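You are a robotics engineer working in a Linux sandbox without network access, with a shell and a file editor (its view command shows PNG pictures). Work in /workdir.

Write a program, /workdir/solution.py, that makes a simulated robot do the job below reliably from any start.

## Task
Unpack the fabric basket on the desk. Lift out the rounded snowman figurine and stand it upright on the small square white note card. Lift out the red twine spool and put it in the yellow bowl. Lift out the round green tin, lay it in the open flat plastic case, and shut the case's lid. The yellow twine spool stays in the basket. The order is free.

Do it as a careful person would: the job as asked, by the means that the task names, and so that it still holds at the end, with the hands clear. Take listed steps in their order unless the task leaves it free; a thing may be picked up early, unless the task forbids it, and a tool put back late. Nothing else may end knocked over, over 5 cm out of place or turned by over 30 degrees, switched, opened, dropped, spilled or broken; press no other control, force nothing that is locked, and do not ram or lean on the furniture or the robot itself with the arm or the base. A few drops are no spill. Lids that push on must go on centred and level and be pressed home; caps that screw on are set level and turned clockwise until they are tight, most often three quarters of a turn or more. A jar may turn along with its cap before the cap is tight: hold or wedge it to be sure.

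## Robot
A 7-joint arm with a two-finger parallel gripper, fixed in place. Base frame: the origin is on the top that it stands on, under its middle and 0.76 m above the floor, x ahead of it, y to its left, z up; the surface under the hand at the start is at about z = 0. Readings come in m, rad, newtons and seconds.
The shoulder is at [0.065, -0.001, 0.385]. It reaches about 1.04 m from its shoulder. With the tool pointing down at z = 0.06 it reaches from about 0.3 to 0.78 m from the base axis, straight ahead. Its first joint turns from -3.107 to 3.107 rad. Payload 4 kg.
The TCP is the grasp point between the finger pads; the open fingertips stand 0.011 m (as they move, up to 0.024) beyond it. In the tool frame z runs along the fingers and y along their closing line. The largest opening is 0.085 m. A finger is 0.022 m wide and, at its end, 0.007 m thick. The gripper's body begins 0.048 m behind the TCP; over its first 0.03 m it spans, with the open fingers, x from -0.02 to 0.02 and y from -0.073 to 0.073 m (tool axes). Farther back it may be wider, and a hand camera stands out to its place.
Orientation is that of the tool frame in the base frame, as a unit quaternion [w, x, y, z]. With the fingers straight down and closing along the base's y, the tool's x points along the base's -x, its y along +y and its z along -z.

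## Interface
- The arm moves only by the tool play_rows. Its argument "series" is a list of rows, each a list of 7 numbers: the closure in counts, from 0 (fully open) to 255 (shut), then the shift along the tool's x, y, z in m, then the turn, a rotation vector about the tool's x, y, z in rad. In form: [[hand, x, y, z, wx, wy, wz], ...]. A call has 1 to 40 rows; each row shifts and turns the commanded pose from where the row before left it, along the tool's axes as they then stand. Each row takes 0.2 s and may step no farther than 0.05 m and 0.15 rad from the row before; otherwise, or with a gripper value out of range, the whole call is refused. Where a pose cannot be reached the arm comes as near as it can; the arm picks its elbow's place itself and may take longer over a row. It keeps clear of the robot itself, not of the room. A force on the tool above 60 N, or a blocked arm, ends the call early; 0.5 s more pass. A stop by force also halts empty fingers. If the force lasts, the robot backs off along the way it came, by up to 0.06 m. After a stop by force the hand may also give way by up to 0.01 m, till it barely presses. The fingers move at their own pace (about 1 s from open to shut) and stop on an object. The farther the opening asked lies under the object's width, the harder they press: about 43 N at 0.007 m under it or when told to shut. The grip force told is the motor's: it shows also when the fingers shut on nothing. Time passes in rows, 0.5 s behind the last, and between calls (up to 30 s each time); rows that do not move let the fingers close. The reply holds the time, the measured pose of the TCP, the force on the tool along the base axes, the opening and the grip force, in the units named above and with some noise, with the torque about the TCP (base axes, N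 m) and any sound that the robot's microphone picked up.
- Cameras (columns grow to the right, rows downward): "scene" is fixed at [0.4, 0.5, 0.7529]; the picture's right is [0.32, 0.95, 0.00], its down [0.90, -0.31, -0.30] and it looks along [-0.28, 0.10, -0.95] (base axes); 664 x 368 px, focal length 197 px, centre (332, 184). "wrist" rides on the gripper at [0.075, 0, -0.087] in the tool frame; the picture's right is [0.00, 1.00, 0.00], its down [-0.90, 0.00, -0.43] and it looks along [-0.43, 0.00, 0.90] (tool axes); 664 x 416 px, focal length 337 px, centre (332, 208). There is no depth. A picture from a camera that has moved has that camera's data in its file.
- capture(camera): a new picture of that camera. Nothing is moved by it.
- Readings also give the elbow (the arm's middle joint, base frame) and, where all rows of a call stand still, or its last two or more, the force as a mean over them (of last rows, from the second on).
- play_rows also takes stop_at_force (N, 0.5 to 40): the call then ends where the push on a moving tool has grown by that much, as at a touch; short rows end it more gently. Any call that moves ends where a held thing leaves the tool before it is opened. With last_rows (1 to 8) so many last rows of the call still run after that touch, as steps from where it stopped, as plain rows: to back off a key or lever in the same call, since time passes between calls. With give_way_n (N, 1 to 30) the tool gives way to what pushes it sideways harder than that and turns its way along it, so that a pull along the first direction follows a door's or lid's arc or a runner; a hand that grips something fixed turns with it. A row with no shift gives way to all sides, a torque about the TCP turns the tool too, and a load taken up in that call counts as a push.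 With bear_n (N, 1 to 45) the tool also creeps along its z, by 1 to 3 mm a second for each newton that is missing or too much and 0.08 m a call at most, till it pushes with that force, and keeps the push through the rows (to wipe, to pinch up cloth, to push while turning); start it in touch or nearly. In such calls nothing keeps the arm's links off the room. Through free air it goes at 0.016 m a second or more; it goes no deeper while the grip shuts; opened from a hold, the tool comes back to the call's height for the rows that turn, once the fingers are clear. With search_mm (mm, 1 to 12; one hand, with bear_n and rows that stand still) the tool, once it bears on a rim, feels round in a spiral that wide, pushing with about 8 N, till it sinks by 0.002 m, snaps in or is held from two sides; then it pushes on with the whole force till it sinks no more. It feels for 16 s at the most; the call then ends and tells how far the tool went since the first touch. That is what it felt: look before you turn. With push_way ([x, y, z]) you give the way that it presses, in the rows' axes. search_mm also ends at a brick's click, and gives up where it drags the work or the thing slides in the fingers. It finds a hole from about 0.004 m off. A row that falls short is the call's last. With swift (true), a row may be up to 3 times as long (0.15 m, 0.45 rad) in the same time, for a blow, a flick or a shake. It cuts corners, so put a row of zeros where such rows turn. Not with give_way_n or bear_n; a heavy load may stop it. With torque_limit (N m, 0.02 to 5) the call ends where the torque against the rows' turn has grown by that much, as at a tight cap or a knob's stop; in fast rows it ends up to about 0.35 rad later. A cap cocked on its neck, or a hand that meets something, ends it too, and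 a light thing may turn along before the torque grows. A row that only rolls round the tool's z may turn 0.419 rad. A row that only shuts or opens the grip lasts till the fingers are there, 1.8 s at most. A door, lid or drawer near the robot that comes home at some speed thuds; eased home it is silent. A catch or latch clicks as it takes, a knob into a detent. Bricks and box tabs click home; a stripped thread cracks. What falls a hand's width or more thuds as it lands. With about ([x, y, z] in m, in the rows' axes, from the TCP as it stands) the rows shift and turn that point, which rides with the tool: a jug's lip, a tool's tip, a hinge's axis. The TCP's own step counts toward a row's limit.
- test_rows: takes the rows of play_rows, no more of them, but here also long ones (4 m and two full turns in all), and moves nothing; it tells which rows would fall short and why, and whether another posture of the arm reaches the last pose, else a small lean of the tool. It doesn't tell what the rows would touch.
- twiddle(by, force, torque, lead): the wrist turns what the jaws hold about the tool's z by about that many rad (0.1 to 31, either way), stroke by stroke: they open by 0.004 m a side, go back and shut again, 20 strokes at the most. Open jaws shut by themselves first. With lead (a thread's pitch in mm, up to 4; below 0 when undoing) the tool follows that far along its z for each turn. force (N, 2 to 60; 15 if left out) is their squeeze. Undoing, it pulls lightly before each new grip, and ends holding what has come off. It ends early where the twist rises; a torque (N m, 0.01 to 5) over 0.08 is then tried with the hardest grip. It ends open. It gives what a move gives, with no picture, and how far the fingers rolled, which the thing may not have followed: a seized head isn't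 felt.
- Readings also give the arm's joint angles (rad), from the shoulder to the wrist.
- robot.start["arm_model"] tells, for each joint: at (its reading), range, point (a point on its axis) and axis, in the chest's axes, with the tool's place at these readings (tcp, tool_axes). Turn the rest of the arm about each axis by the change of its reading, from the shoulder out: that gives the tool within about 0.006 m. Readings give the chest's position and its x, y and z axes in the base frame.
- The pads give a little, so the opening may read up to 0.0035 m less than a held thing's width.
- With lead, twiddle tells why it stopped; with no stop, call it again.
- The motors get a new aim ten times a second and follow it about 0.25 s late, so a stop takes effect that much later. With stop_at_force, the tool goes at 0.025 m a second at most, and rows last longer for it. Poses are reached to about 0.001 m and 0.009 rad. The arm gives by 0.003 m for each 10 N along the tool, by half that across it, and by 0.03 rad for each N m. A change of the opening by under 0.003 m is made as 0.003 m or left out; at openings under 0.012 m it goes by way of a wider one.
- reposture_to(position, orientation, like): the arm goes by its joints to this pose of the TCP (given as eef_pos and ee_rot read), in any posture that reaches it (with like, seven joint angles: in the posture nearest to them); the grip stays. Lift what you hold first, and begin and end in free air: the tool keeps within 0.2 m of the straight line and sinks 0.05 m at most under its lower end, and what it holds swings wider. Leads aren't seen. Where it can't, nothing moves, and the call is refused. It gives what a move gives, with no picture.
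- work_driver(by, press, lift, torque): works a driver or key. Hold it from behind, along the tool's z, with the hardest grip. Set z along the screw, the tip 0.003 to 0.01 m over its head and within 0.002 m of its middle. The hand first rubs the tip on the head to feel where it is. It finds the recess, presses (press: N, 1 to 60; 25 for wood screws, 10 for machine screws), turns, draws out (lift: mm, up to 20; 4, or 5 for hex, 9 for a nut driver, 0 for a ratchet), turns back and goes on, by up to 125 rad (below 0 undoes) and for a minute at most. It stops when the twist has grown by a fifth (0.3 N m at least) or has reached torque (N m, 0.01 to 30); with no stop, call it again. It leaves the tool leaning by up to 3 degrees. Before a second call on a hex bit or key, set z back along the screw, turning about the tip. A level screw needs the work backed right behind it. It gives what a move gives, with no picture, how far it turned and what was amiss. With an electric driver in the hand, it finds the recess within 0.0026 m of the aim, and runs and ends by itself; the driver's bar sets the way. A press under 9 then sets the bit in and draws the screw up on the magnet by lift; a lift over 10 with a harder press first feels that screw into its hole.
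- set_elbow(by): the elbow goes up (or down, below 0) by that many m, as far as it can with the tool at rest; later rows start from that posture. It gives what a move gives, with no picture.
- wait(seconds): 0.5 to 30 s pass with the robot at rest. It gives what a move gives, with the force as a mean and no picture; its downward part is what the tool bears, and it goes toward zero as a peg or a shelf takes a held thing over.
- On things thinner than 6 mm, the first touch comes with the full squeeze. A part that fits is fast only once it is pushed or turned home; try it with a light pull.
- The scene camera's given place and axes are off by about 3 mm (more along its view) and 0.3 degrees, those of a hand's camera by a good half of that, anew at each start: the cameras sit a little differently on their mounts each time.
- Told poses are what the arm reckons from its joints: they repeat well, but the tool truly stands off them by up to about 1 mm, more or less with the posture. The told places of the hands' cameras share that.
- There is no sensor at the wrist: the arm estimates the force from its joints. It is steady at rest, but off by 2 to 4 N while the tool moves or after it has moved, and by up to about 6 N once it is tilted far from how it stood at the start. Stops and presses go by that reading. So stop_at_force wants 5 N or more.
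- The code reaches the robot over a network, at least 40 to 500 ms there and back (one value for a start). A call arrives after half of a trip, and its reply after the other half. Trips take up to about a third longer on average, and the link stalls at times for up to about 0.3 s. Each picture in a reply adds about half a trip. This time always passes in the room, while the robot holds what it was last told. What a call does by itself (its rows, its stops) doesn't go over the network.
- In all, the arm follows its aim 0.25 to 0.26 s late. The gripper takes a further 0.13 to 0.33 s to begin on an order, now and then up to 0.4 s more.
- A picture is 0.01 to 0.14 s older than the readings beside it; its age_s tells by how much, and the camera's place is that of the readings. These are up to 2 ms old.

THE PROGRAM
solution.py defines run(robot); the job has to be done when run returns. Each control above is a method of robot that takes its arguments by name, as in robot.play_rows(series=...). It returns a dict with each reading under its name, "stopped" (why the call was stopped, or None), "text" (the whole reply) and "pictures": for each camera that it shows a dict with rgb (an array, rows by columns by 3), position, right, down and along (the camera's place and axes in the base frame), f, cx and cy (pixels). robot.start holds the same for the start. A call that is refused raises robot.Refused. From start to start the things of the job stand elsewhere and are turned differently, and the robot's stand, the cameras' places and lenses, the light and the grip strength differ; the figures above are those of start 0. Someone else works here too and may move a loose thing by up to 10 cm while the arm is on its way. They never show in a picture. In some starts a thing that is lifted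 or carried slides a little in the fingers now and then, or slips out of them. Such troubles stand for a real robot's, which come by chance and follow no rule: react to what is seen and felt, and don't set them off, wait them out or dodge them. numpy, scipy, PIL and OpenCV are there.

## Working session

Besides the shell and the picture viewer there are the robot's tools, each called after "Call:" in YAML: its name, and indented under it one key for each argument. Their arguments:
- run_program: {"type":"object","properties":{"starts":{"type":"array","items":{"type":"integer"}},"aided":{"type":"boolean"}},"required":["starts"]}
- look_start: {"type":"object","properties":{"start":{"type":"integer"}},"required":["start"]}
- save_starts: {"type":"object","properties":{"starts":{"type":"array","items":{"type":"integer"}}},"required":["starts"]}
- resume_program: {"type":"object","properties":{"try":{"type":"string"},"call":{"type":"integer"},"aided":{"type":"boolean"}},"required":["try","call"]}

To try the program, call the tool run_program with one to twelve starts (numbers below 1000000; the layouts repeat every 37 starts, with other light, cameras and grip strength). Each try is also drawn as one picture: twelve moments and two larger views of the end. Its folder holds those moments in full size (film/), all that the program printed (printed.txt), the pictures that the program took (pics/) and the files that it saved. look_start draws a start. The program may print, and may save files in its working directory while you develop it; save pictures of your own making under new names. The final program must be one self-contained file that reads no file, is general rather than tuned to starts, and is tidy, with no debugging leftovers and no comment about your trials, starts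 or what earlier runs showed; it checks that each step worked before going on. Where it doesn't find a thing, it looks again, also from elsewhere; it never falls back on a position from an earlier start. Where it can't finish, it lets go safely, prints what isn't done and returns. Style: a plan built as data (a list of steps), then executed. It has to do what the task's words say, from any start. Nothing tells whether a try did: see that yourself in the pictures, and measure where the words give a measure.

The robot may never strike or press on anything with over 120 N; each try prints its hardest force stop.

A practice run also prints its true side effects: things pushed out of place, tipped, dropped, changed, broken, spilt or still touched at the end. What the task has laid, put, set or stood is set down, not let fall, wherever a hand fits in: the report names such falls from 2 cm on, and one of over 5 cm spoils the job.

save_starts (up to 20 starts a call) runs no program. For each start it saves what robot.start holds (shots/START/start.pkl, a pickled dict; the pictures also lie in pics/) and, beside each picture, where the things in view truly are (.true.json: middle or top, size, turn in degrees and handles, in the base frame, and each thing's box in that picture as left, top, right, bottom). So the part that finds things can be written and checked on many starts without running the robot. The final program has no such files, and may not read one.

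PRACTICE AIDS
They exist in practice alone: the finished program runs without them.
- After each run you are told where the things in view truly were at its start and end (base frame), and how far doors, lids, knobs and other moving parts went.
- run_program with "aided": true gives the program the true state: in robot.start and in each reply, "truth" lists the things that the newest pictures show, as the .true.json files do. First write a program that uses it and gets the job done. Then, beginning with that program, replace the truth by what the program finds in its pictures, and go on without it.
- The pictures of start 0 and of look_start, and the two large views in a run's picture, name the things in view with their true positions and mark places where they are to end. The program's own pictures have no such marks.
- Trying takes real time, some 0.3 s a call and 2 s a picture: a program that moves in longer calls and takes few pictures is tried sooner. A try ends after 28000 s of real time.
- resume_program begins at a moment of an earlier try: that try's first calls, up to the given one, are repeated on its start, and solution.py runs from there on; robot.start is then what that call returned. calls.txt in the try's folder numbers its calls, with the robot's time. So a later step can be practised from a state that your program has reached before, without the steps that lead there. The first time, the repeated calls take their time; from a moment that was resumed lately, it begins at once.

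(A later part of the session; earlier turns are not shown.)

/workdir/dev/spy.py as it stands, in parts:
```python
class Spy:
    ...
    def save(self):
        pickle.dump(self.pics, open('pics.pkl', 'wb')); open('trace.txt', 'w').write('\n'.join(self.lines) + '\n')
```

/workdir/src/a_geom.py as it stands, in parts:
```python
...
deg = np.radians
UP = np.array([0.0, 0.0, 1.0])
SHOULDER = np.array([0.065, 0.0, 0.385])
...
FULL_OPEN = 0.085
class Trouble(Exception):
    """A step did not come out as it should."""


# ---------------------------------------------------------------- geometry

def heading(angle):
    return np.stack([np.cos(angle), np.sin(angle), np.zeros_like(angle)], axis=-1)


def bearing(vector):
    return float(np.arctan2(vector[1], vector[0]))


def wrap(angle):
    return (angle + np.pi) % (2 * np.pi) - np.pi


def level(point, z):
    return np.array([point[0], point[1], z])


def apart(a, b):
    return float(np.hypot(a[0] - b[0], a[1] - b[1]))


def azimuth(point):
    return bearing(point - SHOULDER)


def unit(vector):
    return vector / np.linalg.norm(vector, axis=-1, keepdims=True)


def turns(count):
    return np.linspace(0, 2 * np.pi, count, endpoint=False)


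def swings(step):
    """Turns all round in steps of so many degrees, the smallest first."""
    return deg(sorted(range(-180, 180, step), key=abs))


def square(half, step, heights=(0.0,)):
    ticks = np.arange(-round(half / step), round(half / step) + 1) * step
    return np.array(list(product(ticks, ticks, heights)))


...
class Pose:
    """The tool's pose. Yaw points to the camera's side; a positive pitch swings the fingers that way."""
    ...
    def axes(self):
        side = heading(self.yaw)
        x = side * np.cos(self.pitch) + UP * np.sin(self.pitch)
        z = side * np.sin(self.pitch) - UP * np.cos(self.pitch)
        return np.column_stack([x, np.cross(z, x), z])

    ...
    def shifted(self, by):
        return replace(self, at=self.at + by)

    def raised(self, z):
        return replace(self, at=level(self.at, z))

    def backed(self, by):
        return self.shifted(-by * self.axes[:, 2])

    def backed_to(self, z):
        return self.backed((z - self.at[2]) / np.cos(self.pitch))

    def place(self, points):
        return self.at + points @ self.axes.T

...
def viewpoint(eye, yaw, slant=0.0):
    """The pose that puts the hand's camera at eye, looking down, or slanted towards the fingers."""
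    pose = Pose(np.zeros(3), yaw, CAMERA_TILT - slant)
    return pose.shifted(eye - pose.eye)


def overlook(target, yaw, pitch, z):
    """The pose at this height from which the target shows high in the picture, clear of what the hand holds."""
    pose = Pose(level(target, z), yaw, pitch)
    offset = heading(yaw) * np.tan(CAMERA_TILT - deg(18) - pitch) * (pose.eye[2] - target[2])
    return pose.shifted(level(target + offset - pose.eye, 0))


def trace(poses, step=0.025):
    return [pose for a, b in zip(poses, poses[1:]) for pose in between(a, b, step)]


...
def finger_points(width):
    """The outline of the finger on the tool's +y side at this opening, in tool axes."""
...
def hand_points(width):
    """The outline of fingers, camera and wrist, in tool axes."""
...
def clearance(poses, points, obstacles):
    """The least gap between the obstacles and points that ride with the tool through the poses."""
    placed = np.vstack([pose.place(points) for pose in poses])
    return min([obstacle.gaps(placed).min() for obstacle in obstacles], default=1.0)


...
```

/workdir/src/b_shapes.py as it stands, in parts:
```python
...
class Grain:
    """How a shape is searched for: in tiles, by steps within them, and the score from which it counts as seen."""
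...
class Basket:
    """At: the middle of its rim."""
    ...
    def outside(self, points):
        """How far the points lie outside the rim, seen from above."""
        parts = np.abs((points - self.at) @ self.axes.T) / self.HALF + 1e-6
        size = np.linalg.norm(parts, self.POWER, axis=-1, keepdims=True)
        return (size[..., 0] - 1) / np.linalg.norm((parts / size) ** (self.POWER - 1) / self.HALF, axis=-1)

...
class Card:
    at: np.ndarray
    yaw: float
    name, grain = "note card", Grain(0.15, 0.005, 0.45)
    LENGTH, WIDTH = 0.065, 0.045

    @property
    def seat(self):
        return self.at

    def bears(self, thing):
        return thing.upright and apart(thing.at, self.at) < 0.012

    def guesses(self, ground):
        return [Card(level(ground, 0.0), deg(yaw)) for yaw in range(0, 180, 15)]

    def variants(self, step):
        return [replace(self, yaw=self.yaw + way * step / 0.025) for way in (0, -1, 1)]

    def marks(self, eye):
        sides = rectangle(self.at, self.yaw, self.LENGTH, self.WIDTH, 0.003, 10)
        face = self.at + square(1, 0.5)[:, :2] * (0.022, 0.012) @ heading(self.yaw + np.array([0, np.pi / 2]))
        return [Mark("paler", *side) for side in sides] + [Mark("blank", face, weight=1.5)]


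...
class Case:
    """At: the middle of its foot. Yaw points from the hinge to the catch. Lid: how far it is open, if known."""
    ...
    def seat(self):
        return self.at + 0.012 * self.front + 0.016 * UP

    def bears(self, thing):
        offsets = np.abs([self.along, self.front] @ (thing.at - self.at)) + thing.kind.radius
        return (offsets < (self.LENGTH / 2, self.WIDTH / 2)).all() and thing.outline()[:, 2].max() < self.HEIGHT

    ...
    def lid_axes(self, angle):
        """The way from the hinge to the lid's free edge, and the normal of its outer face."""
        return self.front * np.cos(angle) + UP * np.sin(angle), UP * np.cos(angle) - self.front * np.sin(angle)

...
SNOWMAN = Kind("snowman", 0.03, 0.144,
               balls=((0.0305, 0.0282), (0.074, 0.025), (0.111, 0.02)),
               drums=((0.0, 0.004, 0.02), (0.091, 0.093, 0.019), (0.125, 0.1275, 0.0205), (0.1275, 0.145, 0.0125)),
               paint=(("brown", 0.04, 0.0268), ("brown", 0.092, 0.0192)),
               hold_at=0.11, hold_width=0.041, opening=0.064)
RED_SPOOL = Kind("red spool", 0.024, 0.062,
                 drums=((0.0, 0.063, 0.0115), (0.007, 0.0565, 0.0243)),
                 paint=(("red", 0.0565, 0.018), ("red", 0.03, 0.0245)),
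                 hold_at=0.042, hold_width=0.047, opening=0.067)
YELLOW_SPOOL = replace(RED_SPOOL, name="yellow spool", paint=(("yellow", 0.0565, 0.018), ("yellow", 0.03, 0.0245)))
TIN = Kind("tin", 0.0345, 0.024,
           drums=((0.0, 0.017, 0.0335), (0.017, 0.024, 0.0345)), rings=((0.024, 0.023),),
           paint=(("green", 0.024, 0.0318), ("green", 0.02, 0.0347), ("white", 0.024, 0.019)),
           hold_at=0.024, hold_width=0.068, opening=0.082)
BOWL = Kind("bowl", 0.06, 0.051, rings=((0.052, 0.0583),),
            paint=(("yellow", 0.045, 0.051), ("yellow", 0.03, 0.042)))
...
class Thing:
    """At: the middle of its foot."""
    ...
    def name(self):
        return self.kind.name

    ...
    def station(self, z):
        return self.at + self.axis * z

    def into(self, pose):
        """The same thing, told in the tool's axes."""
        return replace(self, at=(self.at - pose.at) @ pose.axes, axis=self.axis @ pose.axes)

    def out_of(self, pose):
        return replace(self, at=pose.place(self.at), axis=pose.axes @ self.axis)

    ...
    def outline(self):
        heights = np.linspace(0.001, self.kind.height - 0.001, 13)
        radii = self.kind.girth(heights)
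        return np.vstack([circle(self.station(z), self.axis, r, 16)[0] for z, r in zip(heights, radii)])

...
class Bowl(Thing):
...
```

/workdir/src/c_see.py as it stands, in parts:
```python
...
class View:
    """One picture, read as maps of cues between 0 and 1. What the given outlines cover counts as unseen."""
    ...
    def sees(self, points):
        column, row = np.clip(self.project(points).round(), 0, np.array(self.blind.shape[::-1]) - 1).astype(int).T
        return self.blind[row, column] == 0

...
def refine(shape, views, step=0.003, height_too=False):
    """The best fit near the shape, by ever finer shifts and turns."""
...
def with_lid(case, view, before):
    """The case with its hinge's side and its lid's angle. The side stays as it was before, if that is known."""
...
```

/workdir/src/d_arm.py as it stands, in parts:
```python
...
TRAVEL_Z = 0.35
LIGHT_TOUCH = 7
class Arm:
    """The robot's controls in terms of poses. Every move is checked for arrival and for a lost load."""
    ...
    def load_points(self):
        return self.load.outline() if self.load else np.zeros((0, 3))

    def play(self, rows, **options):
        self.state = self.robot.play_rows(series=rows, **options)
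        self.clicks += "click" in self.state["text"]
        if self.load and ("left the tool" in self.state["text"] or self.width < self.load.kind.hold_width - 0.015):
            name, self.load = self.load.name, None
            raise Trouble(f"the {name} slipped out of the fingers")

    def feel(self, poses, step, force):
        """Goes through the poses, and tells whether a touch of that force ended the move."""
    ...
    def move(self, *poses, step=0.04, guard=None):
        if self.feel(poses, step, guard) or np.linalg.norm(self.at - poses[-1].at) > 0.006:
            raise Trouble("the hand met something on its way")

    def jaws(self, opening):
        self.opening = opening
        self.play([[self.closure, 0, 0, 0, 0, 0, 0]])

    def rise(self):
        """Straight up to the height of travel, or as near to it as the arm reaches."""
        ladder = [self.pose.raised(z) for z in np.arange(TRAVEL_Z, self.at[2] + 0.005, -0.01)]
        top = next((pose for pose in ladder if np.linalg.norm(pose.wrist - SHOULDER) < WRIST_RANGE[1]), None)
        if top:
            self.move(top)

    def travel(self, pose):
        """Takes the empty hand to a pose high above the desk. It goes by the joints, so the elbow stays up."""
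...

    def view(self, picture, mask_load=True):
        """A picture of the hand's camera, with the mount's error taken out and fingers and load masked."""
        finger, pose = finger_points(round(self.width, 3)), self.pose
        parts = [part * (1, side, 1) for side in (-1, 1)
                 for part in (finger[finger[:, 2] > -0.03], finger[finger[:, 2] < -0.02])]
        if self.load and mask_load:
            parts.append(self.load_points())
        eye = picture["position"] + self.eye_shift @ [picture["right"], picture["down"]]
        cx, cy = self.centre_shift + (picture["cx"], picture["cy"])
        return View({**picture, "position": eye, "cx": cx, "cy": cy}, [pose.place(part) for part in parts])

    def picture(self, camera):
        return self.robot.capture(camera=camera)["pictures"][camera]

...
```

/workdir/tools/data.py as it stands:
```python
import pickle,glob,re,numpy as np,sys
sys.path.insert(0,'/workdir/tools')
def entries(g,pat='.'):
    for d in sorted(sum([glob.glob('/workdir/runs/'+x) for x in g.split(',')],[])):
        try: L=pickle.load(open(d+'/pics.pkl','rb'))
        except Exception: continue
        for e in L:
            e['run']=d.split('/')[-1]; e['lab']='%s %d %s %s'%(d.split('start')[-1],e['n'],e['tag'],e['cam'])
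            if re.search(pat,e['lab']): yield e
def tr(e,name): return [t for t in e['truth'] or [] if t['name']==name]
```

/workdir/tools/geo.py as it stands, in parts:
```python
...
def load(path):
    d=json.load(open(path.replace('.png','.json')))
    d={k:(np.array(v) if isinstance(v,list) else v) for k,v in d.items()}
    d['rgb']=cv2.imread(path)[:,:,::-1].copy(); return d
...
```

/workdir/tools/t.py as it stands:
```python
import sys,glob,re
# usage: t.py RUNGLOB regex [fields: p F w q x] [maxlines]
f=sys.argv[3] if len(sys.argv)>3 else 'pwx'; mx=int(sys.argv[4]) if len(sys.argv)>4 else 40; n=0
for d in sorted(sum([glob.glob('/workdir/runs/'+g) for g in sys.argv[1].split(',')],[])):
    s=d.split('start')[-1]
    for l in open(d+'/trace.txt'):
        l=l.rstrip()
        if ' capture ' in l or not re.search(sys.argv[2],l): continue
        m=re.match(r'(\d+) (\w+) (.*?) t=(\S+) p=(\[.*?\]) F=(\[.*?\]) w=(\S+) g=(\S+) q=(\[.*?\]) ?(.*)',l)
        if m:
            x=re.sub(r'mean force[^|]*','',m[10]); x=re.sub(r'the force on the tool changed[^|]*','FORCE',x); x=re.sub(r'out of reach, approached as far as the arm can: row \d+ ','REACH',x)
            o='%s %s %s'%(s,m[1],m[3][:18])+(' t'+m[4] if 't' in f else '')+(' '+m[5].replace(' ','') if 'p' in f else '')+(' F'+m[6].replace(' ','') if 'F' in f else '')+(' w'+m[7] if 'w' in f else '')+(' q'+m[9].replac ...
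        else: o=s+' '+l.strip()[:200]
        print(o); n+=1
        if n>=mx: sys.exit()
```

```bash
cd /workdir && cat dev/e5*; 
```

```text
def reach(p):
    return 0.25 < np.linalg.norm(p.backed(0.31).at - [0.065, 0, 0.385]) < 0.725

def overlook(target, yaw, pitch, z, off):
    a = CAMERA_TILT - off - pitch
    p = Pose(level(target, z), yaw, pitch); cam = p.place(CAMERA_AT)
    return p.shifted(level(target + heading(yaw) * np.tan(a) * (cam[2] - target[2]) - cam, 0))

def pick_pose(thing, width, obstacles):
    H = hand_points(width); best = None
    for y in range(-180, 180, 3):
        for p in range(-16, 13, 4):
            g = Pose(thing.at + UP * thing.kind.hold_at, deg(y), deg(p))
            if abs(g.roll) > 2.95 or not reach(g): continue
            c = clearance([g.backed(d) for d in np.arange(0, 0.2, 0.025)], H, obstacles)
            c = min(c, 0.012) - 0.004 * abs(g.pitch)
            if best is None or c > best[0]: best = (c, g)
    return best

def run(robot):
    spy = Spy(robot)
    try:
        job(spy)
    finally:
        spy.save()

def job(spy):
    arm = Arm(spy); A = np.array; known = {}
    def upd():
        for t in spy.truth:
            n = t['name']
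            if n == 'twine spool':
                if 'red' not in known:
                    sn = known.get('snowman figurine') or [q for q in spy.truth if q['name'] == 'snowman figurine'][0]
                    known['red' if t['centre'][1] > sn['centre'][1] else 'yellow'] = t; continue
                if 'yellow' not in known and apart(t['centre'], known['red']['centre']) > 0.1: known['yellow'] = t; continue
                n = 'yellow' if 'yellow' in known and apart(t['centre'], known['yellow']['centre']) < 0.02 else 'red'
            if n == 'project case' and 'top' not in t or n == 'pocket folder': continue
            if n in known and 'centre' in t and n != 'project case lid' and apart(t['centre'], known[n]['centre']) > 0.004 and arm.opening > 0:
                spy.note('moved', n, known[n]['centre'], t['centre'], t.get('tilt'))
            known[n] = t
    def look(tag, pose=None):
        spy.tag = tag
        if pose is not None: arm.follow(pose if isinstance(pose, list) else [pose])
        arm.picture(); upd()
    foot = lambda n: level(known[n]['centre'], known[n]['foot_top_z'][0])
    upd()
    b = foot('snowman figurine') + [-0.064, 0.007, 0]
    spy.tag = 'unfold'
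    v1 = viewpoint(level(b, 0.53), azimuth(b) + np.pi / 2)
    arm.unfold(v1)
    look('v1'); arm.picture('scene'); upd()
    look('v2', viewpoint(level(b + 0.06 * heading(v1.yaw), 0.43), v1.yaw - 0.8, deg(5)))
    basket = Basket(level(known['fabric basket']['centre'], 0.196), deg(known['fabric basket']['yaw']))
    def get_case():
        lid = known['project case lid']; f = A(lid['handles'][0]) - A(lid['pivot'])
        return Case(level(known['project case']['top'], 0), bearing(f), deg(lid['now']))
    c0 = A(known['project case']['top']) if 'project case' in known else b + [-0.146, 0.28, 0]
    away = bearing(c0 - b)
    look('case0', viewpoint(level(c0 - 0.12 * heading(away), 0.47), away, deg(-12)))
    look('case1', viewpoint(level(c0 - 0.01 * heading(away), 0.46), away))
    case = get_case()
    bw = foot('glazed bowl')
    look('bowl', [viewpoint(level(b, 0.45), away - 0.8), viewpoint(level(bw, 0.40), bearing(bw - b))])
    cd = foot('note card')
    look('card', viewpoint(level(cd, 0.36), bearing(cd - b)))
    look('card2', overlook(cd, bearing(cd - b) - 0.8, deg(0), 0.27, deg(8)))
    for name, kind, width, dest, others in (('snowman figurine', SNOWMAN, 0.064, 'note card', ['red', 'yellow']), ('red', RED_SPOOL, 0.067, 'glazed bowl', ['yellow']), ('ring tin', TIN, 0.082, 'project case', ['yellow'])):
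      for attempt in range(3):
        cruise = 0.225 + kind.hold_at
        thing = Thing(kind, foot(name))
        if known[name]['tilt'] > 10:
            spy.note('lying', known[name]); look('lying', [arm.pose.raised(0.33), viewpoint(level(thing.at, 0.42), arm.pose.yaw)]); look('lying', viewpoint(level(thing.at, 0.42), 1.0)); break
        c, g = pick_pose(thing, width, [basket] + [Thing(RED_SPOOL, foot(o)) for o in others])
        arm.opening = width
        look('find ' + name, [arm.pose.raised(max(0.31, arm.at[2])), viewpoint(level(basket.at, 0.42), g.yaw, deg(8))])
        up = lambda z: g.backed((z - g.at[2]) / np.cos(g.pitch))
        look('over ' + name, up(0.24))
        thing = Thing(kind, foot(name))
        c, g = pick_pose(thing, width, [basket] + [Thing(RED_SPOOL, foot(o)) for o in others])
        spy.note('grasp', round(c, 4), np.degrees([g.yaw, g.pitch]))
        spy.tag = 'in'
        arm.follow([up(0.24)])
        if arm.follow([g.backed(0.05)], guard=7): spy.note('BLOCKED'); arm.follow([up(0.24)]); continue
        look('near ' + name)
        if apart(foot(name), thing.at) > 0.004: arm.follow([up(0.24)]); continue
        if arm.follow([g], guard=7): spy.note('BLOCKED'); arm.follow([up(0.24)]); continue
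        arm.jaws(0.0); look('held0 ' + name)
        stop = arm.follow([g.shifted(UP * 0.01), up(cruise)], step=0.025)
        look('held1 ' + name)
        if stop or arm.width < 0.02: spy.note('LOST'); arm.jaws(width); look('lost', up(0.3)); continue
        def target():
            if dest == 'project case':
                case = get_case(); return level(case.at + 0.012 * case.front, 0.016)
            return foot(dest) + UP * (0.001 if dest == 'note card' else 0.008)
        def plan():
            obst = [basket, get_case()] + ([Thing(SNOWMAN, foot('snowman figurine'))] if kind is not SNOWMAN else []) + ([Thing(BOWL, foot('glazed bowl'))] if kind is not RED_SPOOL else [])
            best = None
            for y in range(-180, 180, 10):
                p = Pose(target() + UP * kind.hold_at, deg(y), g.pitch)
                if abs(p.roll) > 2.6 or not reach(p.raised(cruise)): continue
                c = min(0.03, clearance([p.shifted(UP * d) for d in np.arange(0, 0.3, 0.03)], hand_points(width), obst)) - 0.003 * abs(p.roll - g.roll)
                if best is None or c > best[0]: best = (c, p)
            return best[1]
        p = plan()
        if kind is TIN and (case.front @ (b - case.at)) < 0: cruise = 0.335
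        spy.tag = 'carry'
        stop = arm.follow([arm.pose.raised(cruise), overlook(target(), p.yaw, p.pitch, cruise, deg(18))], step=0.03)
        look('held2 ' + name)
        if stop or arm.width < 0.02: spy.note('LOST'); arm.jaws(width); look('lost', arm.pose.raised(0.33)); continue
        p = plan()
        stop = arm.follow([p.raised(cruise), p.shifted(UP * 0.06)], step=0.03)
        look('held3 ' + name)
        if stop or arm.width < 0.02: spy.note('LOST'); arm.jaws(width); look('lost', arm.pose.raised(0.33)); continue
        p = plan()
        arm.follow([p.shifted(UP * 0.025)], step=0.02)
        spy.tag = 'touch'
        arm.follow([p.shifted(-UP * 0.012)], step=0.003, guard=6)
        spy.note('touch at', round(arm.at[2] - p.at[2], 4))
        arm.jaws(width)
        look('placed0 ' + name, arm.pose.shifted(UP * 0.1))
        look('placed1 ' + name, [arm.pose.raised(cruise), viewpoint(level(p.at, 0.40), p.yaw, deg(8))])
        break
    look('case2', [arm.pose.raised(0.335), viewpoint(level(c0 - 0.01 * heading(away), 0.46), away)])
    case = get_case()
    arm.opening = 0.0
    side = 1 if case.front @ (b - case.at) > 0 else -1
    yaw = case.yaw if side > 0 else case.yaw + np.pi
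    def push(angle, gap=0.0, reach=0.2):
        lean = deg(np.interp(angle, [0, deg(45), deg(80)], [-10, 0, 12]))
        out, normal = case.lid_axes(angle)
        pose = Pose(np.zeros(3), yaw, -side * lean)
        tip = case.hinge + reach * out + normal * (case.LID_HALF + gap + 0.011 * abs(pose.axes[:, 0] @ normal))
        return pose.shifted(tip - 0.024 * pose.axes[:, 2])
    first = push(case.lid, 0.012)
    look('lid top', [arm.pose.raised(0.335), first.backed(0.06)])
    spy.tag = 'lid'
    arm.follow([first], guard=6)
    for a in (45, 4):
        st = arm.follow([push(deg(x)) for x in (range(75, 44, -5) if a == 45 else range(39, 3, -5))], step=0.01, guard=15)
        look('lid %d' % a)
    for force in (10, 16, 24, 32, 40):
        spy.tag = 'press %d' % force
        arm.follow([push(0, -0.006 - 0.0004 * force, 0.19)], step=0.002, guard=force)
        look('lid 0'); spy.note('lid', force, known['project case lid']['now'], (arm.at - push(0).at)[2].round(4))
        if known['project case lid']['now'] < 0.7: break
        arm.follow([push(deg(4), 0, 0.19)])
    look('shut0', arm.pose.raised(0.2))
    arm.opening = FULL_OPEN
    look('shut1', [arm.pose.raised(0.3), viewpoint(level(c0 - 0.01 * heading(away), 0.46), away)])
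```

```bash
cd /workdir && python3 tools/t.py '010_start41,010_start46' ' (lid|press)|# lid|touch at' pFx 40; python3 - <<'E'
import sys; sys.path.insert(0,'tools')
from data import *
for e in entries('010_start41,010_start46','lid'):
    print(e['lab'],[t['now'] for t in tr(e,'project case lid')])
E
```

```text
41 # touch at 0.005
41 # touch at -0.0001
41 # touch at 0.0005
41 87 lid top [0.1167,0.6246,0.3357] F[-0.1,-1.5,0.1] 
41 89 lid [0.109,0.635,0.2782] F[-0.7,-0.6,0.7] 
41 90 lid [0.1936,0.5492,0.226] F[0.1,1.2,2.1] 
41 92 lid 45 [0.2383,0.5039,0.0974] F[-0.3,-1.5,1.9] 
41 94 press 10 [0.2358,0.5076,0.0878] F[0.1,-1.2,4.1] stopped in row 10: FORCE
41 # lid 10 2.2 0.0043
41 96 lid 0 [0.2317,0.5105,0.0945] F[-1.2,-2.5,-1.3] 
41 97 press 16 [0.2318,0.5104,0.0846] F[-0.4,-0.8,-0.6] heard: click | stopped in row 10: FORCE
41 # lid 16 -0.0 0.0011
46 # touch at 0.0001
46 # touch at 0.0031
46 # touch at 0.0001
46 117 lid top [0.1888,0.5544,0.3358] F[1.1,1.8,0.8] 
46 119 lid [0.1791,0.5638,0.277] F[-0.7,1.2,-1.1] 
46 120 lid [0.2651,0.4774,0.2277] F[0.4,-1.8,1.5] 
46 122 lid 45 [0.3097,0.4334,0.0967] F[0.7,0.0,0.1] 
46 124 press 10 [0.304,0.4396,0.0796] F[0.5,-2.0,2.5] heard: click | stopped in row 13: FORCE
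46 # lid 10 -0.0 -0.0039
41 88 lid top wrist [80.0]
41 91 lid 45 wrist [45.5]
41 93 lid 4 wrist [5.0]
41 95 lid 0 wrist [2.2]
41 98 lid 0 wrist [-0.0]
46 118 lid top wrist [80.0]
46 121 lid 45 wrist [45.8]
46 123 lid 4 wrist [5.1]
46 125 lid 0 wrist [-0.0]
```

```bash
cd /workdir && python3 - <<'E'
import re
p='src/a_geom.py'; s=open(p).read()
a=s.index('def overlook('); b=s.index('def trace(')
s=s[:a]+s[b:]
s=s.replace('''    """A step did not come out as it should."""
''','''    """A step did not come out as it should."""


class Slip(Trouble):
    """The load left the fingers."""

    def __init__(self, thing):
        super().__init__(f"the {thing.name} slipped out of the fingers")
        self.thing = thing
''')
open(p,'w').write(s)

p='src/b_shapes.py'; s=open(p).read()
s=s.replace('Grain(0.15, 0.005, 0.45)','Grain(0.15, 0.005, 0.5)')
open(p,'w').write(s)

p='src/d_arm.py'; s=open(p).read()
s=s.replace('''        if self.load and ("left the tool" in self.state["text"] or self.width < self.load.kind.hold_width - 0.015):
            name, self.load = self.load.name, None
            raise Trouble(f"the {name} slipped out of the fingers")
''','''        if self.load and ("left the tool" in self.state["text"] or self.width < 0.01):
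            raise Slip(self.unload())
''')
s=s.replace('''    def play(self, rows''','''    def unload(self):
        """The load where it is now, which from here on no longer counts as held."""
        thing, self.load = self.load.out_of(self.pose), None
        return thing

    def play(self, rows''')
a=s.index('    def view(self')
s=s[:a]+'''    def picture(self, taken=None):
        """A picture of the hand's camera, with the outlines of the fingers that show in it."""
        taken = taken or self.robot.capture(camera="wrist")
        finger = finger_points(round(self.width, 3))
        parts = [self.pose.place(part * (1, side, 1)) for side in (-1, 1)
                 for part in (finger[finger[:, 2] > -0.03], finger[finger[:, 2] < -0.02])]
        return {**taken["pictures"]["wrist"], "fingers": parts}

    def view(self, picture, *covers):
        """The picture, with the error of the camera's mount taken out."""
        eye = picture["position"] + self.eye_shift @ [picture["right"], picture["down"]]
        cx, cy = self.centre_shift + (picture["cx"], picture["cy"])
        return View({**picture, "position": eye, "cx": cx, "cy": cy}, [*picture["fingers"], *covers])

    def look(self, picture=None):
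        covers = [self.pose.place(self.load_points())] if self.load else []
        return self.view(picture or self.picture(), *covers)

    def correct_camera(self, view, error, distance):
        """Takes out an error of things seen at that distance: partly as a shift of the mount, partly as a tilt."""
        across = error @ view.axes[:, :2]
        self.eye_shift -= 0.6 * across
        self.centre_shift += 0.4 * across * view.focal / distance
'''
open(p,'w').write(s)
E
cat > src/e_job.py <<'E'
# ---------------------------------------------------------------- keeping track of the desk

EYE_Z = 0.47
WORK_AREA = (np.array([0.4, 0.0, 0.0]), 0.5)

BASKET, CARD, CASE, YELLOW_BOWL = Basket(UP, 0.0), Card(UP, 0.0), Case(UP, 0.0), Bowl(BOWL, UP)
PACKED = [Thing(kind, UP) for kind in (TIN, RED_SPOOL, YELLOW_SPOOL, SNOWMAN)]


def lidless(shape):
    return replace(shape, lid=None) if isinstance(shape, Case) else shape


class Desk:
    """Finds things with the cameras, and remembers where each was last seen in this run."""

    def __init__(self, arm):
        self.arm = arm
        self.seen = {}
        start = arm.robot.start
        self.overview = [View(start["pictures"]["scene"]), arm.view(arm.picture(start))]

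    @property
    def basket(self):
        return self.seen[BASKET.name]

    def note(self, shape):
        self.seen[shape.name] = shape
        return shape

    def note_released(self, thing):
        self.note(replace(thing, at=self.ground(thing.at), axis=UP))

    def obstacles(self, *but):
        return [shape for name, shape in self.seen.items() if name not in (CARD.name, *but)]

    def ground(self, point):
        """The point of the basket's floor, of the bowl, of the case or of the desk that lies under this one."""
        basket, bowl, case = (self.seen.get(shape.name) for shape in (BASKET, YELLOW_BOWL, CASE))
        if basket and basket.outside(point) < 0.02:
            return level(point, basket.floor)
        if bowl and apart(point, bowl.at) < BOWL.radius:
            return level(point, bowl.seat[2])
        if case and (np.abs([case.along, case.front] @ (point - case.at)) < (case.LENGTH / 2, case.WIDTH / 2)).all():
            return level(point, case.seat[2])
        return level(point, 0.0)

    def search(self, shape, view, centre, radius):
        return search(shape, [view], centre, radius, self.ground)

    def look_down(self, spot, yaw=None):
        """A view from above the spot, with the wrist on the basket's side. None if the arm does not reach there."""
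        if yaw is None:
            basket = self.seen.get(BASKET.name)
            outward = basket and apart(spot, basket.at) > 0.1
            yaw = bearing(spot - basket.at) if outward else azimuth(spot) + np.pi / 2
        poses = [viewpoint(level(spot, EYE_Z), yaw + turn) for turn in swings(20) if abs(turn) < deg(110)]
        pose = next((pose for pose in poses if pose.in_reach), None)
        if pose is None:
            return None
        self.arm.travel(pose)
        return self.arm.look()

    def leads(self, shape):
        """Spots to look from: where it was last seen, where the overview hints at, and then all round."""
        if shape.name in self.seen:
            yield self.seen[shape.name].at
        centre, radius = WORK_AREA if shape.name == BASKET.name else (self.basket.at, 0.4)
        hint = search(shape, self.overview, centre, radius, self.ground)
        if shape.name == BASKET.name:
            yield hint.shape.at
            yield from (SHOULDER + 0.42 * heading(turn) for turn in deg([0, 30, -30, 60, -60]))
            return
        yield self.within_sight(hint)
        for turn in swings(45):
            yield centre + 0.22 * heading(bearing(hint.shape.at - centre) + turn)

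    def within_sight(self, fit):
        """The spot over a fit, drawn towards the basket where the fit is too doubtful to send the hand far out."""
        offset = level(fit.shape.at - self.basket.at, 0.0)
        return self.basket.at + offset * min(1.0, (0.38 if fit.sure else 0.24) / np.linalg.norm(offset))

    def locate(self, shape):
        """Looks for the shape from one spot after another, and from above it once it shows."""
        for spot in self.leads(shape):
            for _ in range(3):
                view = self.look_down(spot)
                if view is None:
                    break
                fit = self.search(shape, view, spot, 0.3)
                closer = fit.shape.at if shape.name == BASKET.name else self.within_sight(fit)
                if fit.sure and apart(closer, spot) < 0.05:
                    if isinstance(shape, Case):
                        return self.note(with_lid(fit.shape, view, self.seen.get(CASE.name)))
                    return self.note(fit.shape)
                if fit.score < 0.8 * shape.grain.sure or apart(closer, spot) < 0.05:
                    break
                spot = closer
        raise Trouble(f"the {shape.name} was not found")

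    def contents(self, view, names):
        """The named things that the view shows in the basket."""
        fits = [self.search(thing, view, self.basket.at, 0.085) for thing in PACKED if thing.name in names]
        return [fit.shape for fit in fits if fit.sure and self.basket.outside(fit.shape.at) < 0]

    def survey_basket(self):
        """Finds the basket and its things. Opposite views tell the camera's error, a view from aside the heights."""
        self.seen.clear()
        middle = self.locate(BASKET).at
        yaw, out = azimuth(middle) + np.pi / 2, heading(azimuth(middle))
        pictures = []
        for spot, turn in ((middle + 0.09 * out, 0.0), (middle, 0.0), (middle, np.pi)):
            self.arm.travel(viewpoint(level(spot, EYE_Z), yaw + turn))
            pictures.append(self.arm.picture())
        aside, above, opposite = map(self.arm.view, pictures)
        things = self.contents(above, [thing.name for thing in PACKED])
        if len(things) < 2:
            raise Trouble("the basket's things were not seen")
        things = [refine(thing, [aside, above], height_too=True).shape for thing in things]
        errors = [(refine(thing, [above]).shape.at - refine(thing, [opposite]).shape.at) / 2 for thing in things]
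        self.arm.correct_camera(above, np.median(errors, axis=0), EYE_Z - things[0].at[2])
        views = [self.arm.view(picture) for picture in pictures]
        floor = np.median([refine(thing, views, height_too=True).shape.at[2] for thing in things])
        self.note(refine(replace(self.basket, at=level(middle, floor + Basket.DEPTH)), views).shape)
        for thing in things:
            self.note(refine(replace(thing, at=level(thing.at, floor)), views).shape)
        scene = View(self.arm.robot.capture(camera="scene")["pictures"]["scene"])
        self.overview = [scene, *self.overview[:2], *views[1:]]

    def confirm(self, shape, view, radius=0.11):
        """Where the view shows the shape now, or None. A faint match counts only where it was seen before."""
        old = self.seen[shape.name]
        here = refine(lidless(old), [view])
        if not here.sure:
            elsewhere = self.search(shape, view, old.at, radius)
            if elsewhere.sure:
                here = elsewhere
            elif here.score < 0.75 * shape.grain.sure or apart(here.shape.at, old.at) > 0.005:
                return None
        new = here.shape
        if isinstance(old, Case):
            new = Case(new.at, old.yaw + wrap(2 * (new.yaw - old.yaw)) / 2, old.lid)
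        if isinstance(old, Basket):
            new = replace(new, at=level(new.at, old.at[2]))
        return self.note(new)

    def find_thing(self, kind):
        """Takes a fresh look at the thing. In the basket, that goes for the basket and its other things too."""
        packed = [thing.name for thing in PACKED
                  if thing.name not in self.seen or self.basket.outside(self.seen[thing.name].at) < 0.02]
        if kind.name in packed:
            for yaw in azimuth(self.basket.at) + deg([-90, 90]):
                view = self.look_down(self.basket.at, yaw)
                if view and self.confirm(BASKET, view):
                    found = {thing.name: self.note(thing) for thing in self.contents(view, packed)}
                    if kind.name in found:
                        return found[kind.name]
        return self.locate(Thing(kind, UP))


# ---------------------------------------------------------------- planning grips and ways

def plan_grasp(thing, obstacles):
    """The grasp of an upright thing that keeps hand and thing farthest from everything, on the way in and out."""
    hand, options = hand_points(thing.kind.opening), []
    for yaw, pitch in product(deg(range(-180, 180, 3)), deg(range(-16, 13, 4))):
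        grasp = Pose(thing.station(thing.kind.hold_at), yaw, pitch)
        if grasp.in_reach and grasp.backed_to(TRAVEL_Z).in_reach:
            way = [grasp.backed(by) for by in np.arange(0.0, 0.2, 0.02)]
            room = min(0.011, clearance(way, hand, obstacles))
            options.append((room - 0.004 * abs(pitch) - 0.001 * abs(grasp.roll), room, way))
    for _, room, way in sorted(options, key=lambda option: -option[0]):
        if room > 0 and clearance(way[1:], thing.into(way[0]).outline(), obstacles) > 0.003:
            return way[0]
    raise Trouble(f"there is no room to take hold of the {thing.name}")


def plan_way(start, goal, load, obstacles):
    """A way to the goal that keeps hand and load clear: up as little as needed, across, and down."""
    points = np.vstack([hand_points(load.kind.opening), load.outline()])
    for z in np.arange(max(start.at[2], goal.at[2]), 0.42, 0.02):
        way = [start.raised(z), goal.raised(z)]
        if all(pose.in_reach for pose in way) and clearance(trace(way), points, obstacles) > 0.022:
            return [*way, goal]
    return None


def plan_overlook(start, view, load, place, desk):
    """The way to a pose on the basket's side of the place, from which the camera sees it past the load."""
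    marks = np.vstack([mark.points for mark in lidless(place).marks(view.eye)])
    marks = np.vstack([marks + shift for shift in square(0.02, 0.02)[::2]])
    farthest, options = apart(place.at, desk.basket.at) + 0.03, []
    for turn, shift, z in product(swings(20), square(0.15, 0.03), {start.at[2], max(start.at[2], 0.335)}):
        pose = Pose(level(place.at, z) + shift, start.yaw + turn, start.pitch)
        if pose.in_reach and max(apart(pose.at, desk.basket.at), apart(pose.eye, desk.basket.at)) < farthest:
            shown = view.sees(start.place((marks - pose.at) @ pose.axes)).mean()
            cost = 0.04 * abs(pose.roll - start.roll) + 0.5 * apart(pose.eye, place.at) + 0.3 * z
            options.append((cost - shown, pose))
    for _, pose in sorted(options, key=lambda option: option[0])[:60]:
        way = plan_way(start, pose, load, desk.obstacles())
        if way:
            return way
    raise Trouble(f"there is no way to the {place.name}")


def plan_setting(start, load, place, desk):
    """The way to above the place, and the pose that stands the load there with most room for the hand."""
    hand, options = hand_points(load.kind.opening), []
    beside = desk.obstacles(place.name) if isinstance(place, Bowl) else desk.obstacles()
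    for turn in swings(10):
        pose = Pose(np.zeros(3), start.yaw + turn, start.pitch)
        pose = pose.shifted(place.seat - pose.place(load.at))
        if pose.in_reach and pose.raised(start.at[2]).in_reach:
            shaft = [pose.raised(z) for z in np.arange(pose.at[2], TRAVEL_Z, 0.025)]
            room = min(0.03, clearance(shaft, hand, beside))
            options.append((0.003 * abs(pose.roll - start.roll) - room, room, pose))
    for _, room, pose in sorted(options, key=lambda option: option[0]):
        way = room > 0.004 and plan_way(start, pose.raised(start.at[2]), load, desk.obstacles())
        if way:
            return way, pose
    raise Trouble(f"there is no room to set the {load.name} down")


def lid_pose(case, basket, angle, gap=0.0, reach=0.2):
    """The shut fingers' tips at the lid's outer face, the camera on the basket's side."""
    side = 1 if case.front @ (basket.at - case.at) > 0 else -1
    lean = deg(np.interp(angle, deg([0, 45, 80]), [-10, 0, 12]))
    pose = Pose(np.zeros(3), bearing(side * case.front), -side * lean)
    out, normal = case.lid_axes(angle)
    tips = case.hinge + reach * out + normal * (case.LID_HALF + gap + 0.011 * abs(pose.axes[:, 0] @ normal))
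    return pose.shifted(tips - 0.024 * pose.axes[:, 2])


# ---------------------------------------------------------------- the job

ATTEMPTS = 6
AJAR = deg(4.5)


class Job:
    """The steps of the job. Each can be begun again after trouble, from whatever the cameras then show."""

    def __init__(self, robot):
        self.arm = Arm(robot)
        self.desk = Desk(self.arm)
        self.troubles = (Trouble, robot.Refused)
        self.grasp = None
        self.way_out = None
        self.doubted = set()

    def survey(self):
        self.desk.survey_basket()

    def find(self, place):
        self.desk.locate(place)
        self.doubted.discard(place.name)

    def transfer(self, kind, place):
        if place.name in self.doubted or place.name not in self.desk.seen:
            self.find(place)
        thing = self.desk.find_thing(kind)
        if not self.desk.seen[place.name].bears(thing):
            self.pick(thing)
            self.put(place)
            self.check(kind, place)

    def lifted(self, grasp, kind):
        """The pose behind the grasp at which the thing hangs above the basket's rim."""
        return grasp.backed_to(self.desk.basket.at[2] + 0.037 + kind.hold_at)

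    def pick(self, thing):
        arm, desk, kind = self.arm, self.desk, thing.kind
        arm.jaws(kind.opening)
        for _ in range(3):
            grasp = plan_grasp(thing, desk.obstacles(kind.name))
            arm.travel(grasp.backed_to(TRAVEL_Z))
            self.way_out = grasp.backed_to(max(desk.basket.at[2] + 0.045, grasp.at[2] + 0.09))
            arm.move(self.way_out)
            planned, thing = thing, desk.confirm(thing, arm.look())
            if thing is None:
                raise Trouble(f"the {kind.name} is not where it was seen")
            if apart(thing.at, planned.at) < 0.004:
                break
        else:
            raise Trouble(f"the {kind.name} was not seen in the same place twice")
        grasp = grasp.shifted(level(thing.at - planned.at, 0.0) / 2)
        arm.move(grasp.backed(0.05), guard=LIGHT_TOUCH)
        thing = desk.confirm(thing, arm.look(), 0.05)
        if thing is None or apart(thing.at, grasp.at) > 0.006:
            raise Trouble(f"the {kind.name} has moved")
        arm.move(grasp, guard=LIGHT_TOUCH)
        arm.jaws(0.0)
        if abs(arm.width - kind.hold_width) > 0.007:
            arm.jaws(kind.opening)
            raise Trouble(f"the fingers did not close on the {kind.name}")
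        self.grasp, self.way_out = grasp, self.lifted(grasp, kind)
        arm.load = replace(desk.seen.pop(kind.name), at=level(grasp.at, thing.at[2])).into(grasp)
        arm.move(grasp.shifted(0.01 * UP))
        self.back_out()

    def sight(self, place):
        """Carries the load to where the camera sees the place, and tells where the place is now."""
        arm, desk = self.arm, self.desk
        view, old = arm.look(), desk.seen[place.name]
        for shift in [np.zeros(3), *(0.07 * heading(turns(4)))]:
            arm.move(*plan_overlook(arm.pose, view, arm.load, replace(old, at=old.at + shift), desk), step=0.03)
            view = arm.look()
            if desk.confirm(place, view):
                return desk.seen[place.name]
        self.doubted.add(place.name)
        raise Trouble(f"the {place.name} is not where it was seen")

    def put(self, place):
        arm, desk = self.arm, self.desk
        for _ in range(3):
            target = self.sight(place)
            way, pose = plan_setting(arm.pose, arm.load, target, desk)
            arm.move(*way, step=0.03)
            self.way_out = way[-1]
            arm.move(pose.shifted(0.07 * UP), step=0.03)
            picture = arm.picture()
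            again = desk.search(place, arm.look(picture), target.at, 0.11)
            if not again.sure or apart(again.shape.at, target.at) < 0.01:
                self.touch_down(pose.shifted(-self.slide(picture)))
                return
            desk.confirm(place, arm.look(picture))
            self.back_out()
        raise Trouble(f"the {place.name} was not seen in the same place twice")

    def slide(self, picture):
        """How far the load has slid in the fingers, as the picture shows."""
        arm = self.arm
        held = arm.load.out_of(arm.pose)
        fit = refine(held, [arm.view(picture)], height_too=True)
        slide = fit.shape.at - held.at
        if not fit.sure or np.linalg.norm(slide) < 0.004:
            return np.zeros(3)
        arm.load = fit.shape.into(arm.pose)
        return slide

    def touch_down(self, pose):
        """Lowers the load until it stands, lets go, and rises. A touch that comes early is felt for once more."""
        arm, below = self.arm, pose.shifted(-0.022 * UP)
        touched = arm.feel([pose.shifted(0.015 * UP)], 0.01, LIGHT_TOUCH) or arm.feel([below], 0.003, 6)
        if touched and arm.at[2] > pose.at[2] + 0.006:
            touched = arm.feel([below], 0.002, 6)
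        if not touched or arm.at[2] > pose.at[2] + 0.022:
            raise Trouble(f"the {arm.load.name} did not come to stand where it should")
        self.release()

    def release(self):
        thing = self.arm.unload()
        self.desk.note_released(thing)
        self.arm.jaws(thing.kind.opening)
        self.back_out()

    def back_out(self):
        if self.way_out is not None:
            self.arm.move(self.way_out, step=0.025)
            self.way_out = None

    def check(self, kind, place):
        """Looks from aside whether the thing rests on its place."""
        desk = self.desk
        self.arm.jaws(FULL_OPEN)
        at = desk.seen[kind.name].at
        aside = 0.13 if place is CARD else 0.0
        view = desk.look_down(at + aside * unit(level(desk.basket.at - at, 0.0)), bearing(at - desk.basket.at))
        thing = view and desk.confirm(Thing(kind, UP), view)
        if thing:
            desk.confirm(place, view)
        if not thing or not desk.seen[place.name].bears(thing):
            raise Trouble(f"the {kind.name} does not rest on its place")

    def swing_lid(self):
        """Pushes the open lid over from behind, until it is just ajar."""
        arm, desk = self.arm, self.desk
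        arm.jaws(FULL_OPEN)
        case = desk.locate(CASE)
        arm.jaws(0.0)
        first = lid_pose(case, desk.basket, case.lid, 0.018)
        arm.travel(first.raised(TRAVEL_Z).shifted(0.1 * heading(first.yaw)))
        self.way_out = first.backed_to(TRAVEL_Z)
        arm.move(self.way_out)
        arm.move(first, guard=LIGHT_TOUCH)
        arm.move(*(lid_pose(case, desk.basket, angle) for angle in np.linspace(case.lid, AJAR, 16)), step=0.01, guard=15)
        self.way_out = None
        desk.note(replace(case, lid=AJAR))

    def latch_lid(self):
        """Presses the lid, harder each time, until the catch clicks or the lid is felt to be down."""
        arm, basket, case = self.arm, self.desk.basket, self.desk.seen[CASE.name]
        ajar, shut = (lid_pose(case, basket, angle, reach=0.19) for angle in (AJAR, 0.0))
        self.way_out = ajar.raised(TRAVEL_Z)
        arm.move(ajar.raised(max(arm.at[2], ajar.at[2])), ajar, guard=15)
        for force in (12, 20, 30, 40):
            clicks = arm.clicks
            touched = arm.feel([shut.shifted(-(0.006 + 0.0004 * force) * UP)], 0.002, force)
            latched = arm.clicks > clicks or (touched and arm.at[2] < shut.at[2])
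            arm.move(ajar)
            if latched:
                self.desk.note(replace(case, lid=0.0))
                self.back_out()
                return
        raise Trouble("the lid's catch did not take")

    def put_back(self):
        arm, above = self.arm, self.lifted(self.grasp, self.arm.load.kind)
        arm.move(*(plan_way(arm.pose, above, arm.load, self.desk.obstacles()) or [above]), step=0.03)
        self.way_out = above
        arm.move(self.grasp.backed(0.04), guard=LIGHT_TOUCH)
        self.touch_down(self.grasp)

    def set_down_here(self):
        self.way_out = self.arm.pose
        self.arm.feel([self.arm.pose.raised(0.02)], 0.01, LIGHT_TOUCH)
        self.release()

    def recover(self):
        """Gets the hand clear and empty. A load goes back to where it was taken from, or else straight down."""
        self.tried(Job.back_out)
        for remedy in (Job.put_back, Job.set_down_here):
            if self.arm.load:
                self.tried(remedy)
                self.tried(Job.back_out)

    def withdraw(self):
        self.arm.rise()
        self.arm.jaws(FULL_OPEN)

    def tried(self, action, *arguments):
        """Whether the action went through without trouble."""
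        try:
            action(self, *arguments)
            return True
        except self.troubles as trouble:
            print(f"trouble: {trouble}")
            if isinstance(trouble, Slip):
                self.desk.note_released(trouble.thing)
            return False

    def carry_out(self, step):
        for _ in range(ATTEMPTS):
            if self.tried(step.action, *step.arguments):
                return True
            self.recover()
        return False


@dataclass(frozen=True, eq=False)
class Step:
    what: str
    action: object
    arguments: tuple = ()
    needs: tuple = ()


SURVEY = Step("find the basket and its things", Job.survey)
STOW_TIN = Step("lay the tin in the case", Job.transfer, (TIN, CASE), (SURVEY,))
SWING_LID = Step("swing the case's lid down", Job.swing_lid, (), (STOW_TIN,))
PLAN = [
    SURVEY,
    Step("find the case", Job.find, (CASE,), (SURVEY,)),
    Step("find the bowl", Job.find, (YELLOW_BOWL,), (SURVEY,)),
    Step("stand the snowman on the note card", Job.transfer, (SNOWMAN, CARD), (SURVEY,)),
    Step("put the red spool in the bowl", Job.transfer, (RED_SPOOL, YELLOW_BOWL), (SURVEY,)),
    STOW_TIN,
    SWING_LID,
    Step("press the lid home", Job.latch_lid, (), (SWING_LID,)),
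    Step("take the hand clear", Job.withdraw),
]


def run(robot):
    job, done = Job(robot), []
    for step in PLAN:
        if all(need in done for need in step.needs) and job.carry_out(step):
            done.append(step)
    undone = [step.what for step in PLAN if step not in done]
    print("not done: " + "; ".join(undone) if undone else "the job is done")
E
cat > dev/devrun.py <<'E'


import pickle, time, traceback, builtins
_plain_run = run
def _fmt(s):
    x = '%s %s' % (s.name, np.round(s.at, 4).tolist())
    if hasattr(s, 'yaw'): x += ' yaw %.1f' % np.degrees(s.yaw)
    if getattr(s, 'lid', None) is not None: x += ' lid %.1f' % np.degrees(s.lid)
    if hasattr(s, 'axis') and s.axis[2] < 0.999: x += ' axis %s' % np.round(s.axis, 2).tolist()
    return x
def run(robot):
    spy = Spy(robot); g = globals(); stack = []
    def tagged(cls, name, label=None):
        f = getattr(cls, name)
        def w(self, *a, **k):
            stack.append(name + ''.join(':' + x.name.split()[-1] for x in a if hasattr(x, 'name'))[:9]); spy.tag = '/'.join(stack)
            try: return f(self, *a, **k)
            finally: stack.pop(); spy.tag = '/'.join(stack)
        setattr(cls, name, w)
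    for n in ('pick', 'put', 'sight', 'touch_down', 'check', 'swing_lid', 'latch_lid', 'recover', 'put_back'): tagged(Job, n)
    for n in ('locate', 'survey_basket', 'find_thing'): tagged(Desk, n)
    note = Desk.note
    def n2(self, shape):
        spy.note('note', _fmt(shape)); spy.pics[-1].setdefault('notes', []).append(_fmt(shape)); return note(self, shape)
    Desk.note = n2
    depth = [0]
    def logged(name, show):
        f = g[name]
        def w(*a, **k):
            t = time.process_time(); depth[0] += 1
            try: r = f(*a, **k)
            finally: depth[0] -= 1
            if depth[0] == 0: spy.note(name, show(r), 'cpu %.1f' % (time.process_time() - t))
            return r
        g[name] = w
    ps = lambda p: '%s yaw %.0f pitch %.0f roll %.2f' % (np.round(p.at, 3).tolist(), np.degrees(p.yaw), np.degrees(p.pitch), p.roll)
    logged('search', lambda r: '%.2f %s' % (r.score, _fmt(r.shape)))
    logged('refine', lambda r: '%.2f %s' % (r.score, _fmt(r.shape)))
    logged('plan_grasp', ps); logged('plan_overlook', lambda w: ps(w[-1]) + ' via z %.2f' % w[0].at[2]); logged('plan_setting', lambda r: ps(r[1]))
    def pr(*a): spy.note('PRINT', *a); builtins.print('call', spy.n, *a)
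    g['print'] = pr
    try: _plain_run(spy)
    except Exception: spy.note(traceback.format_exc()); raise
    finally: spy.save()
E
cat > mk.sh <<'E'
#!/bin/bash
# mk.sh dev|final
cd /workdir
python3 - "$1" <<'P'
import glob,sys
s='\n\n'.join(open(f).read().rstrip('\n')+'\n' for f in sorted(glob.glob('src/[a-z]_*.py')))
if sys.argv[1]=='dev': s+=open('dev/spy.py').read()+open('dev/devrun.py').read()
open('solution.py','w').write(s); compile(s,'s','exec'); print(len(s.split('\n')),'lines')
P
E
chmod +x mk.sh; ./mk.sh dev; python3 -m pyflakes solution.py 2>&1 | head
```

```text
1309 lines
python3.13: No module named pyflakes
```

Call:
run_program:
  starts: [3]
  aided: true

```text
start 3: the program ran to its end; ended at 339 s after 120 calls; force stops 0; side effects: none; picture: runs/011_start3/film.png
truly, at the start (base frame, m): snowman figurine middle [0.495, 0.17, 0.109], turned 135.0 degrees; note card middle [0.675, 0.173, 0.0], turned 170.0 degrees; twine spool middle [0.431, 0.24, 0.068], turned 135.0 degrees; glazed bowl middle [0.627, 0.327, 0.026], turned -132.0 degrees; ring tin middle [0.375, 0.177, 0.049], turned 135.0 degrees; project case top [0.285, 0.457, 0.003], turned 45.0 degrees; project case lid middle [0.22, 0.523, 0.163], turned to 80.0 degrees (shut 0.0, open 88.0); fabric basket middle [0.431, 0.177, 0.113], turned 135.0 degrees; twine spool middle [0.431, 0.106, 0.068], turned 135.0 degrees
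truly, at the end (base frame, m): ring tin middle [0.293, 0.449, 0.028], turned -173.0 degrees; project case top [0.285, 0.458, 0.003], turned 45.0 degrees; project case lid middle [0.286, 0.457, 0.053], turned to -0.0 degrees (shut 0.0, open 88.0); project case middle [0.285, 0.458, 0.025], turned 45.0 degrees; paper pad middle [0.264, 0.436, 0.01], turned 51.0 degrees; fabric basket middle [0.431, 0.177, 0.113], turned 135.0 degrees; pearl pack middle [0.366, 0.539, 0.009], turned 45.0 degrees; tab box middle [0.527, 0.385, 0.028], turned 55.0 degrees; pocket folder middle [0.421, 0.194, 0.022], turned 48.0 degrees; pocket folder middle [0.417, 0.184, 0.028], turned 52.0 degrees; grey curtain middle [0.147, 0.549, 0.672], its own corners [[-0.077, 0.35, 0.041], [0.343, 0.759, 0.037], [0.298, 0.735, 1.305], [-0.038, 0.399, 1.305]], 3% lying open; pocket folder middle [0.435, 0.209, 0.01], turned 50.0 degrees; pocket folder middle [0.438, 0.198, 0.016], turned 44.0 degrees; pocket folder middle [0.438, 0.219, 0.004], turned 42.0 degrees; twine spool middle [0.431, 0.106, 0.068], turned 135.0 degrees
truly, parts that move: project case lid turns from 0 (shut) to 88 (open) degrees: 80 at the start, -0 to 80 on the way, -0 at the end; floor lamp neck turns from -100 (shut) to 0 (open) degrees: -0 at the start, -0 to -0 on the way, -0 at the end
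call 77 trouble: the tin has moved
call 120 the job is done
```

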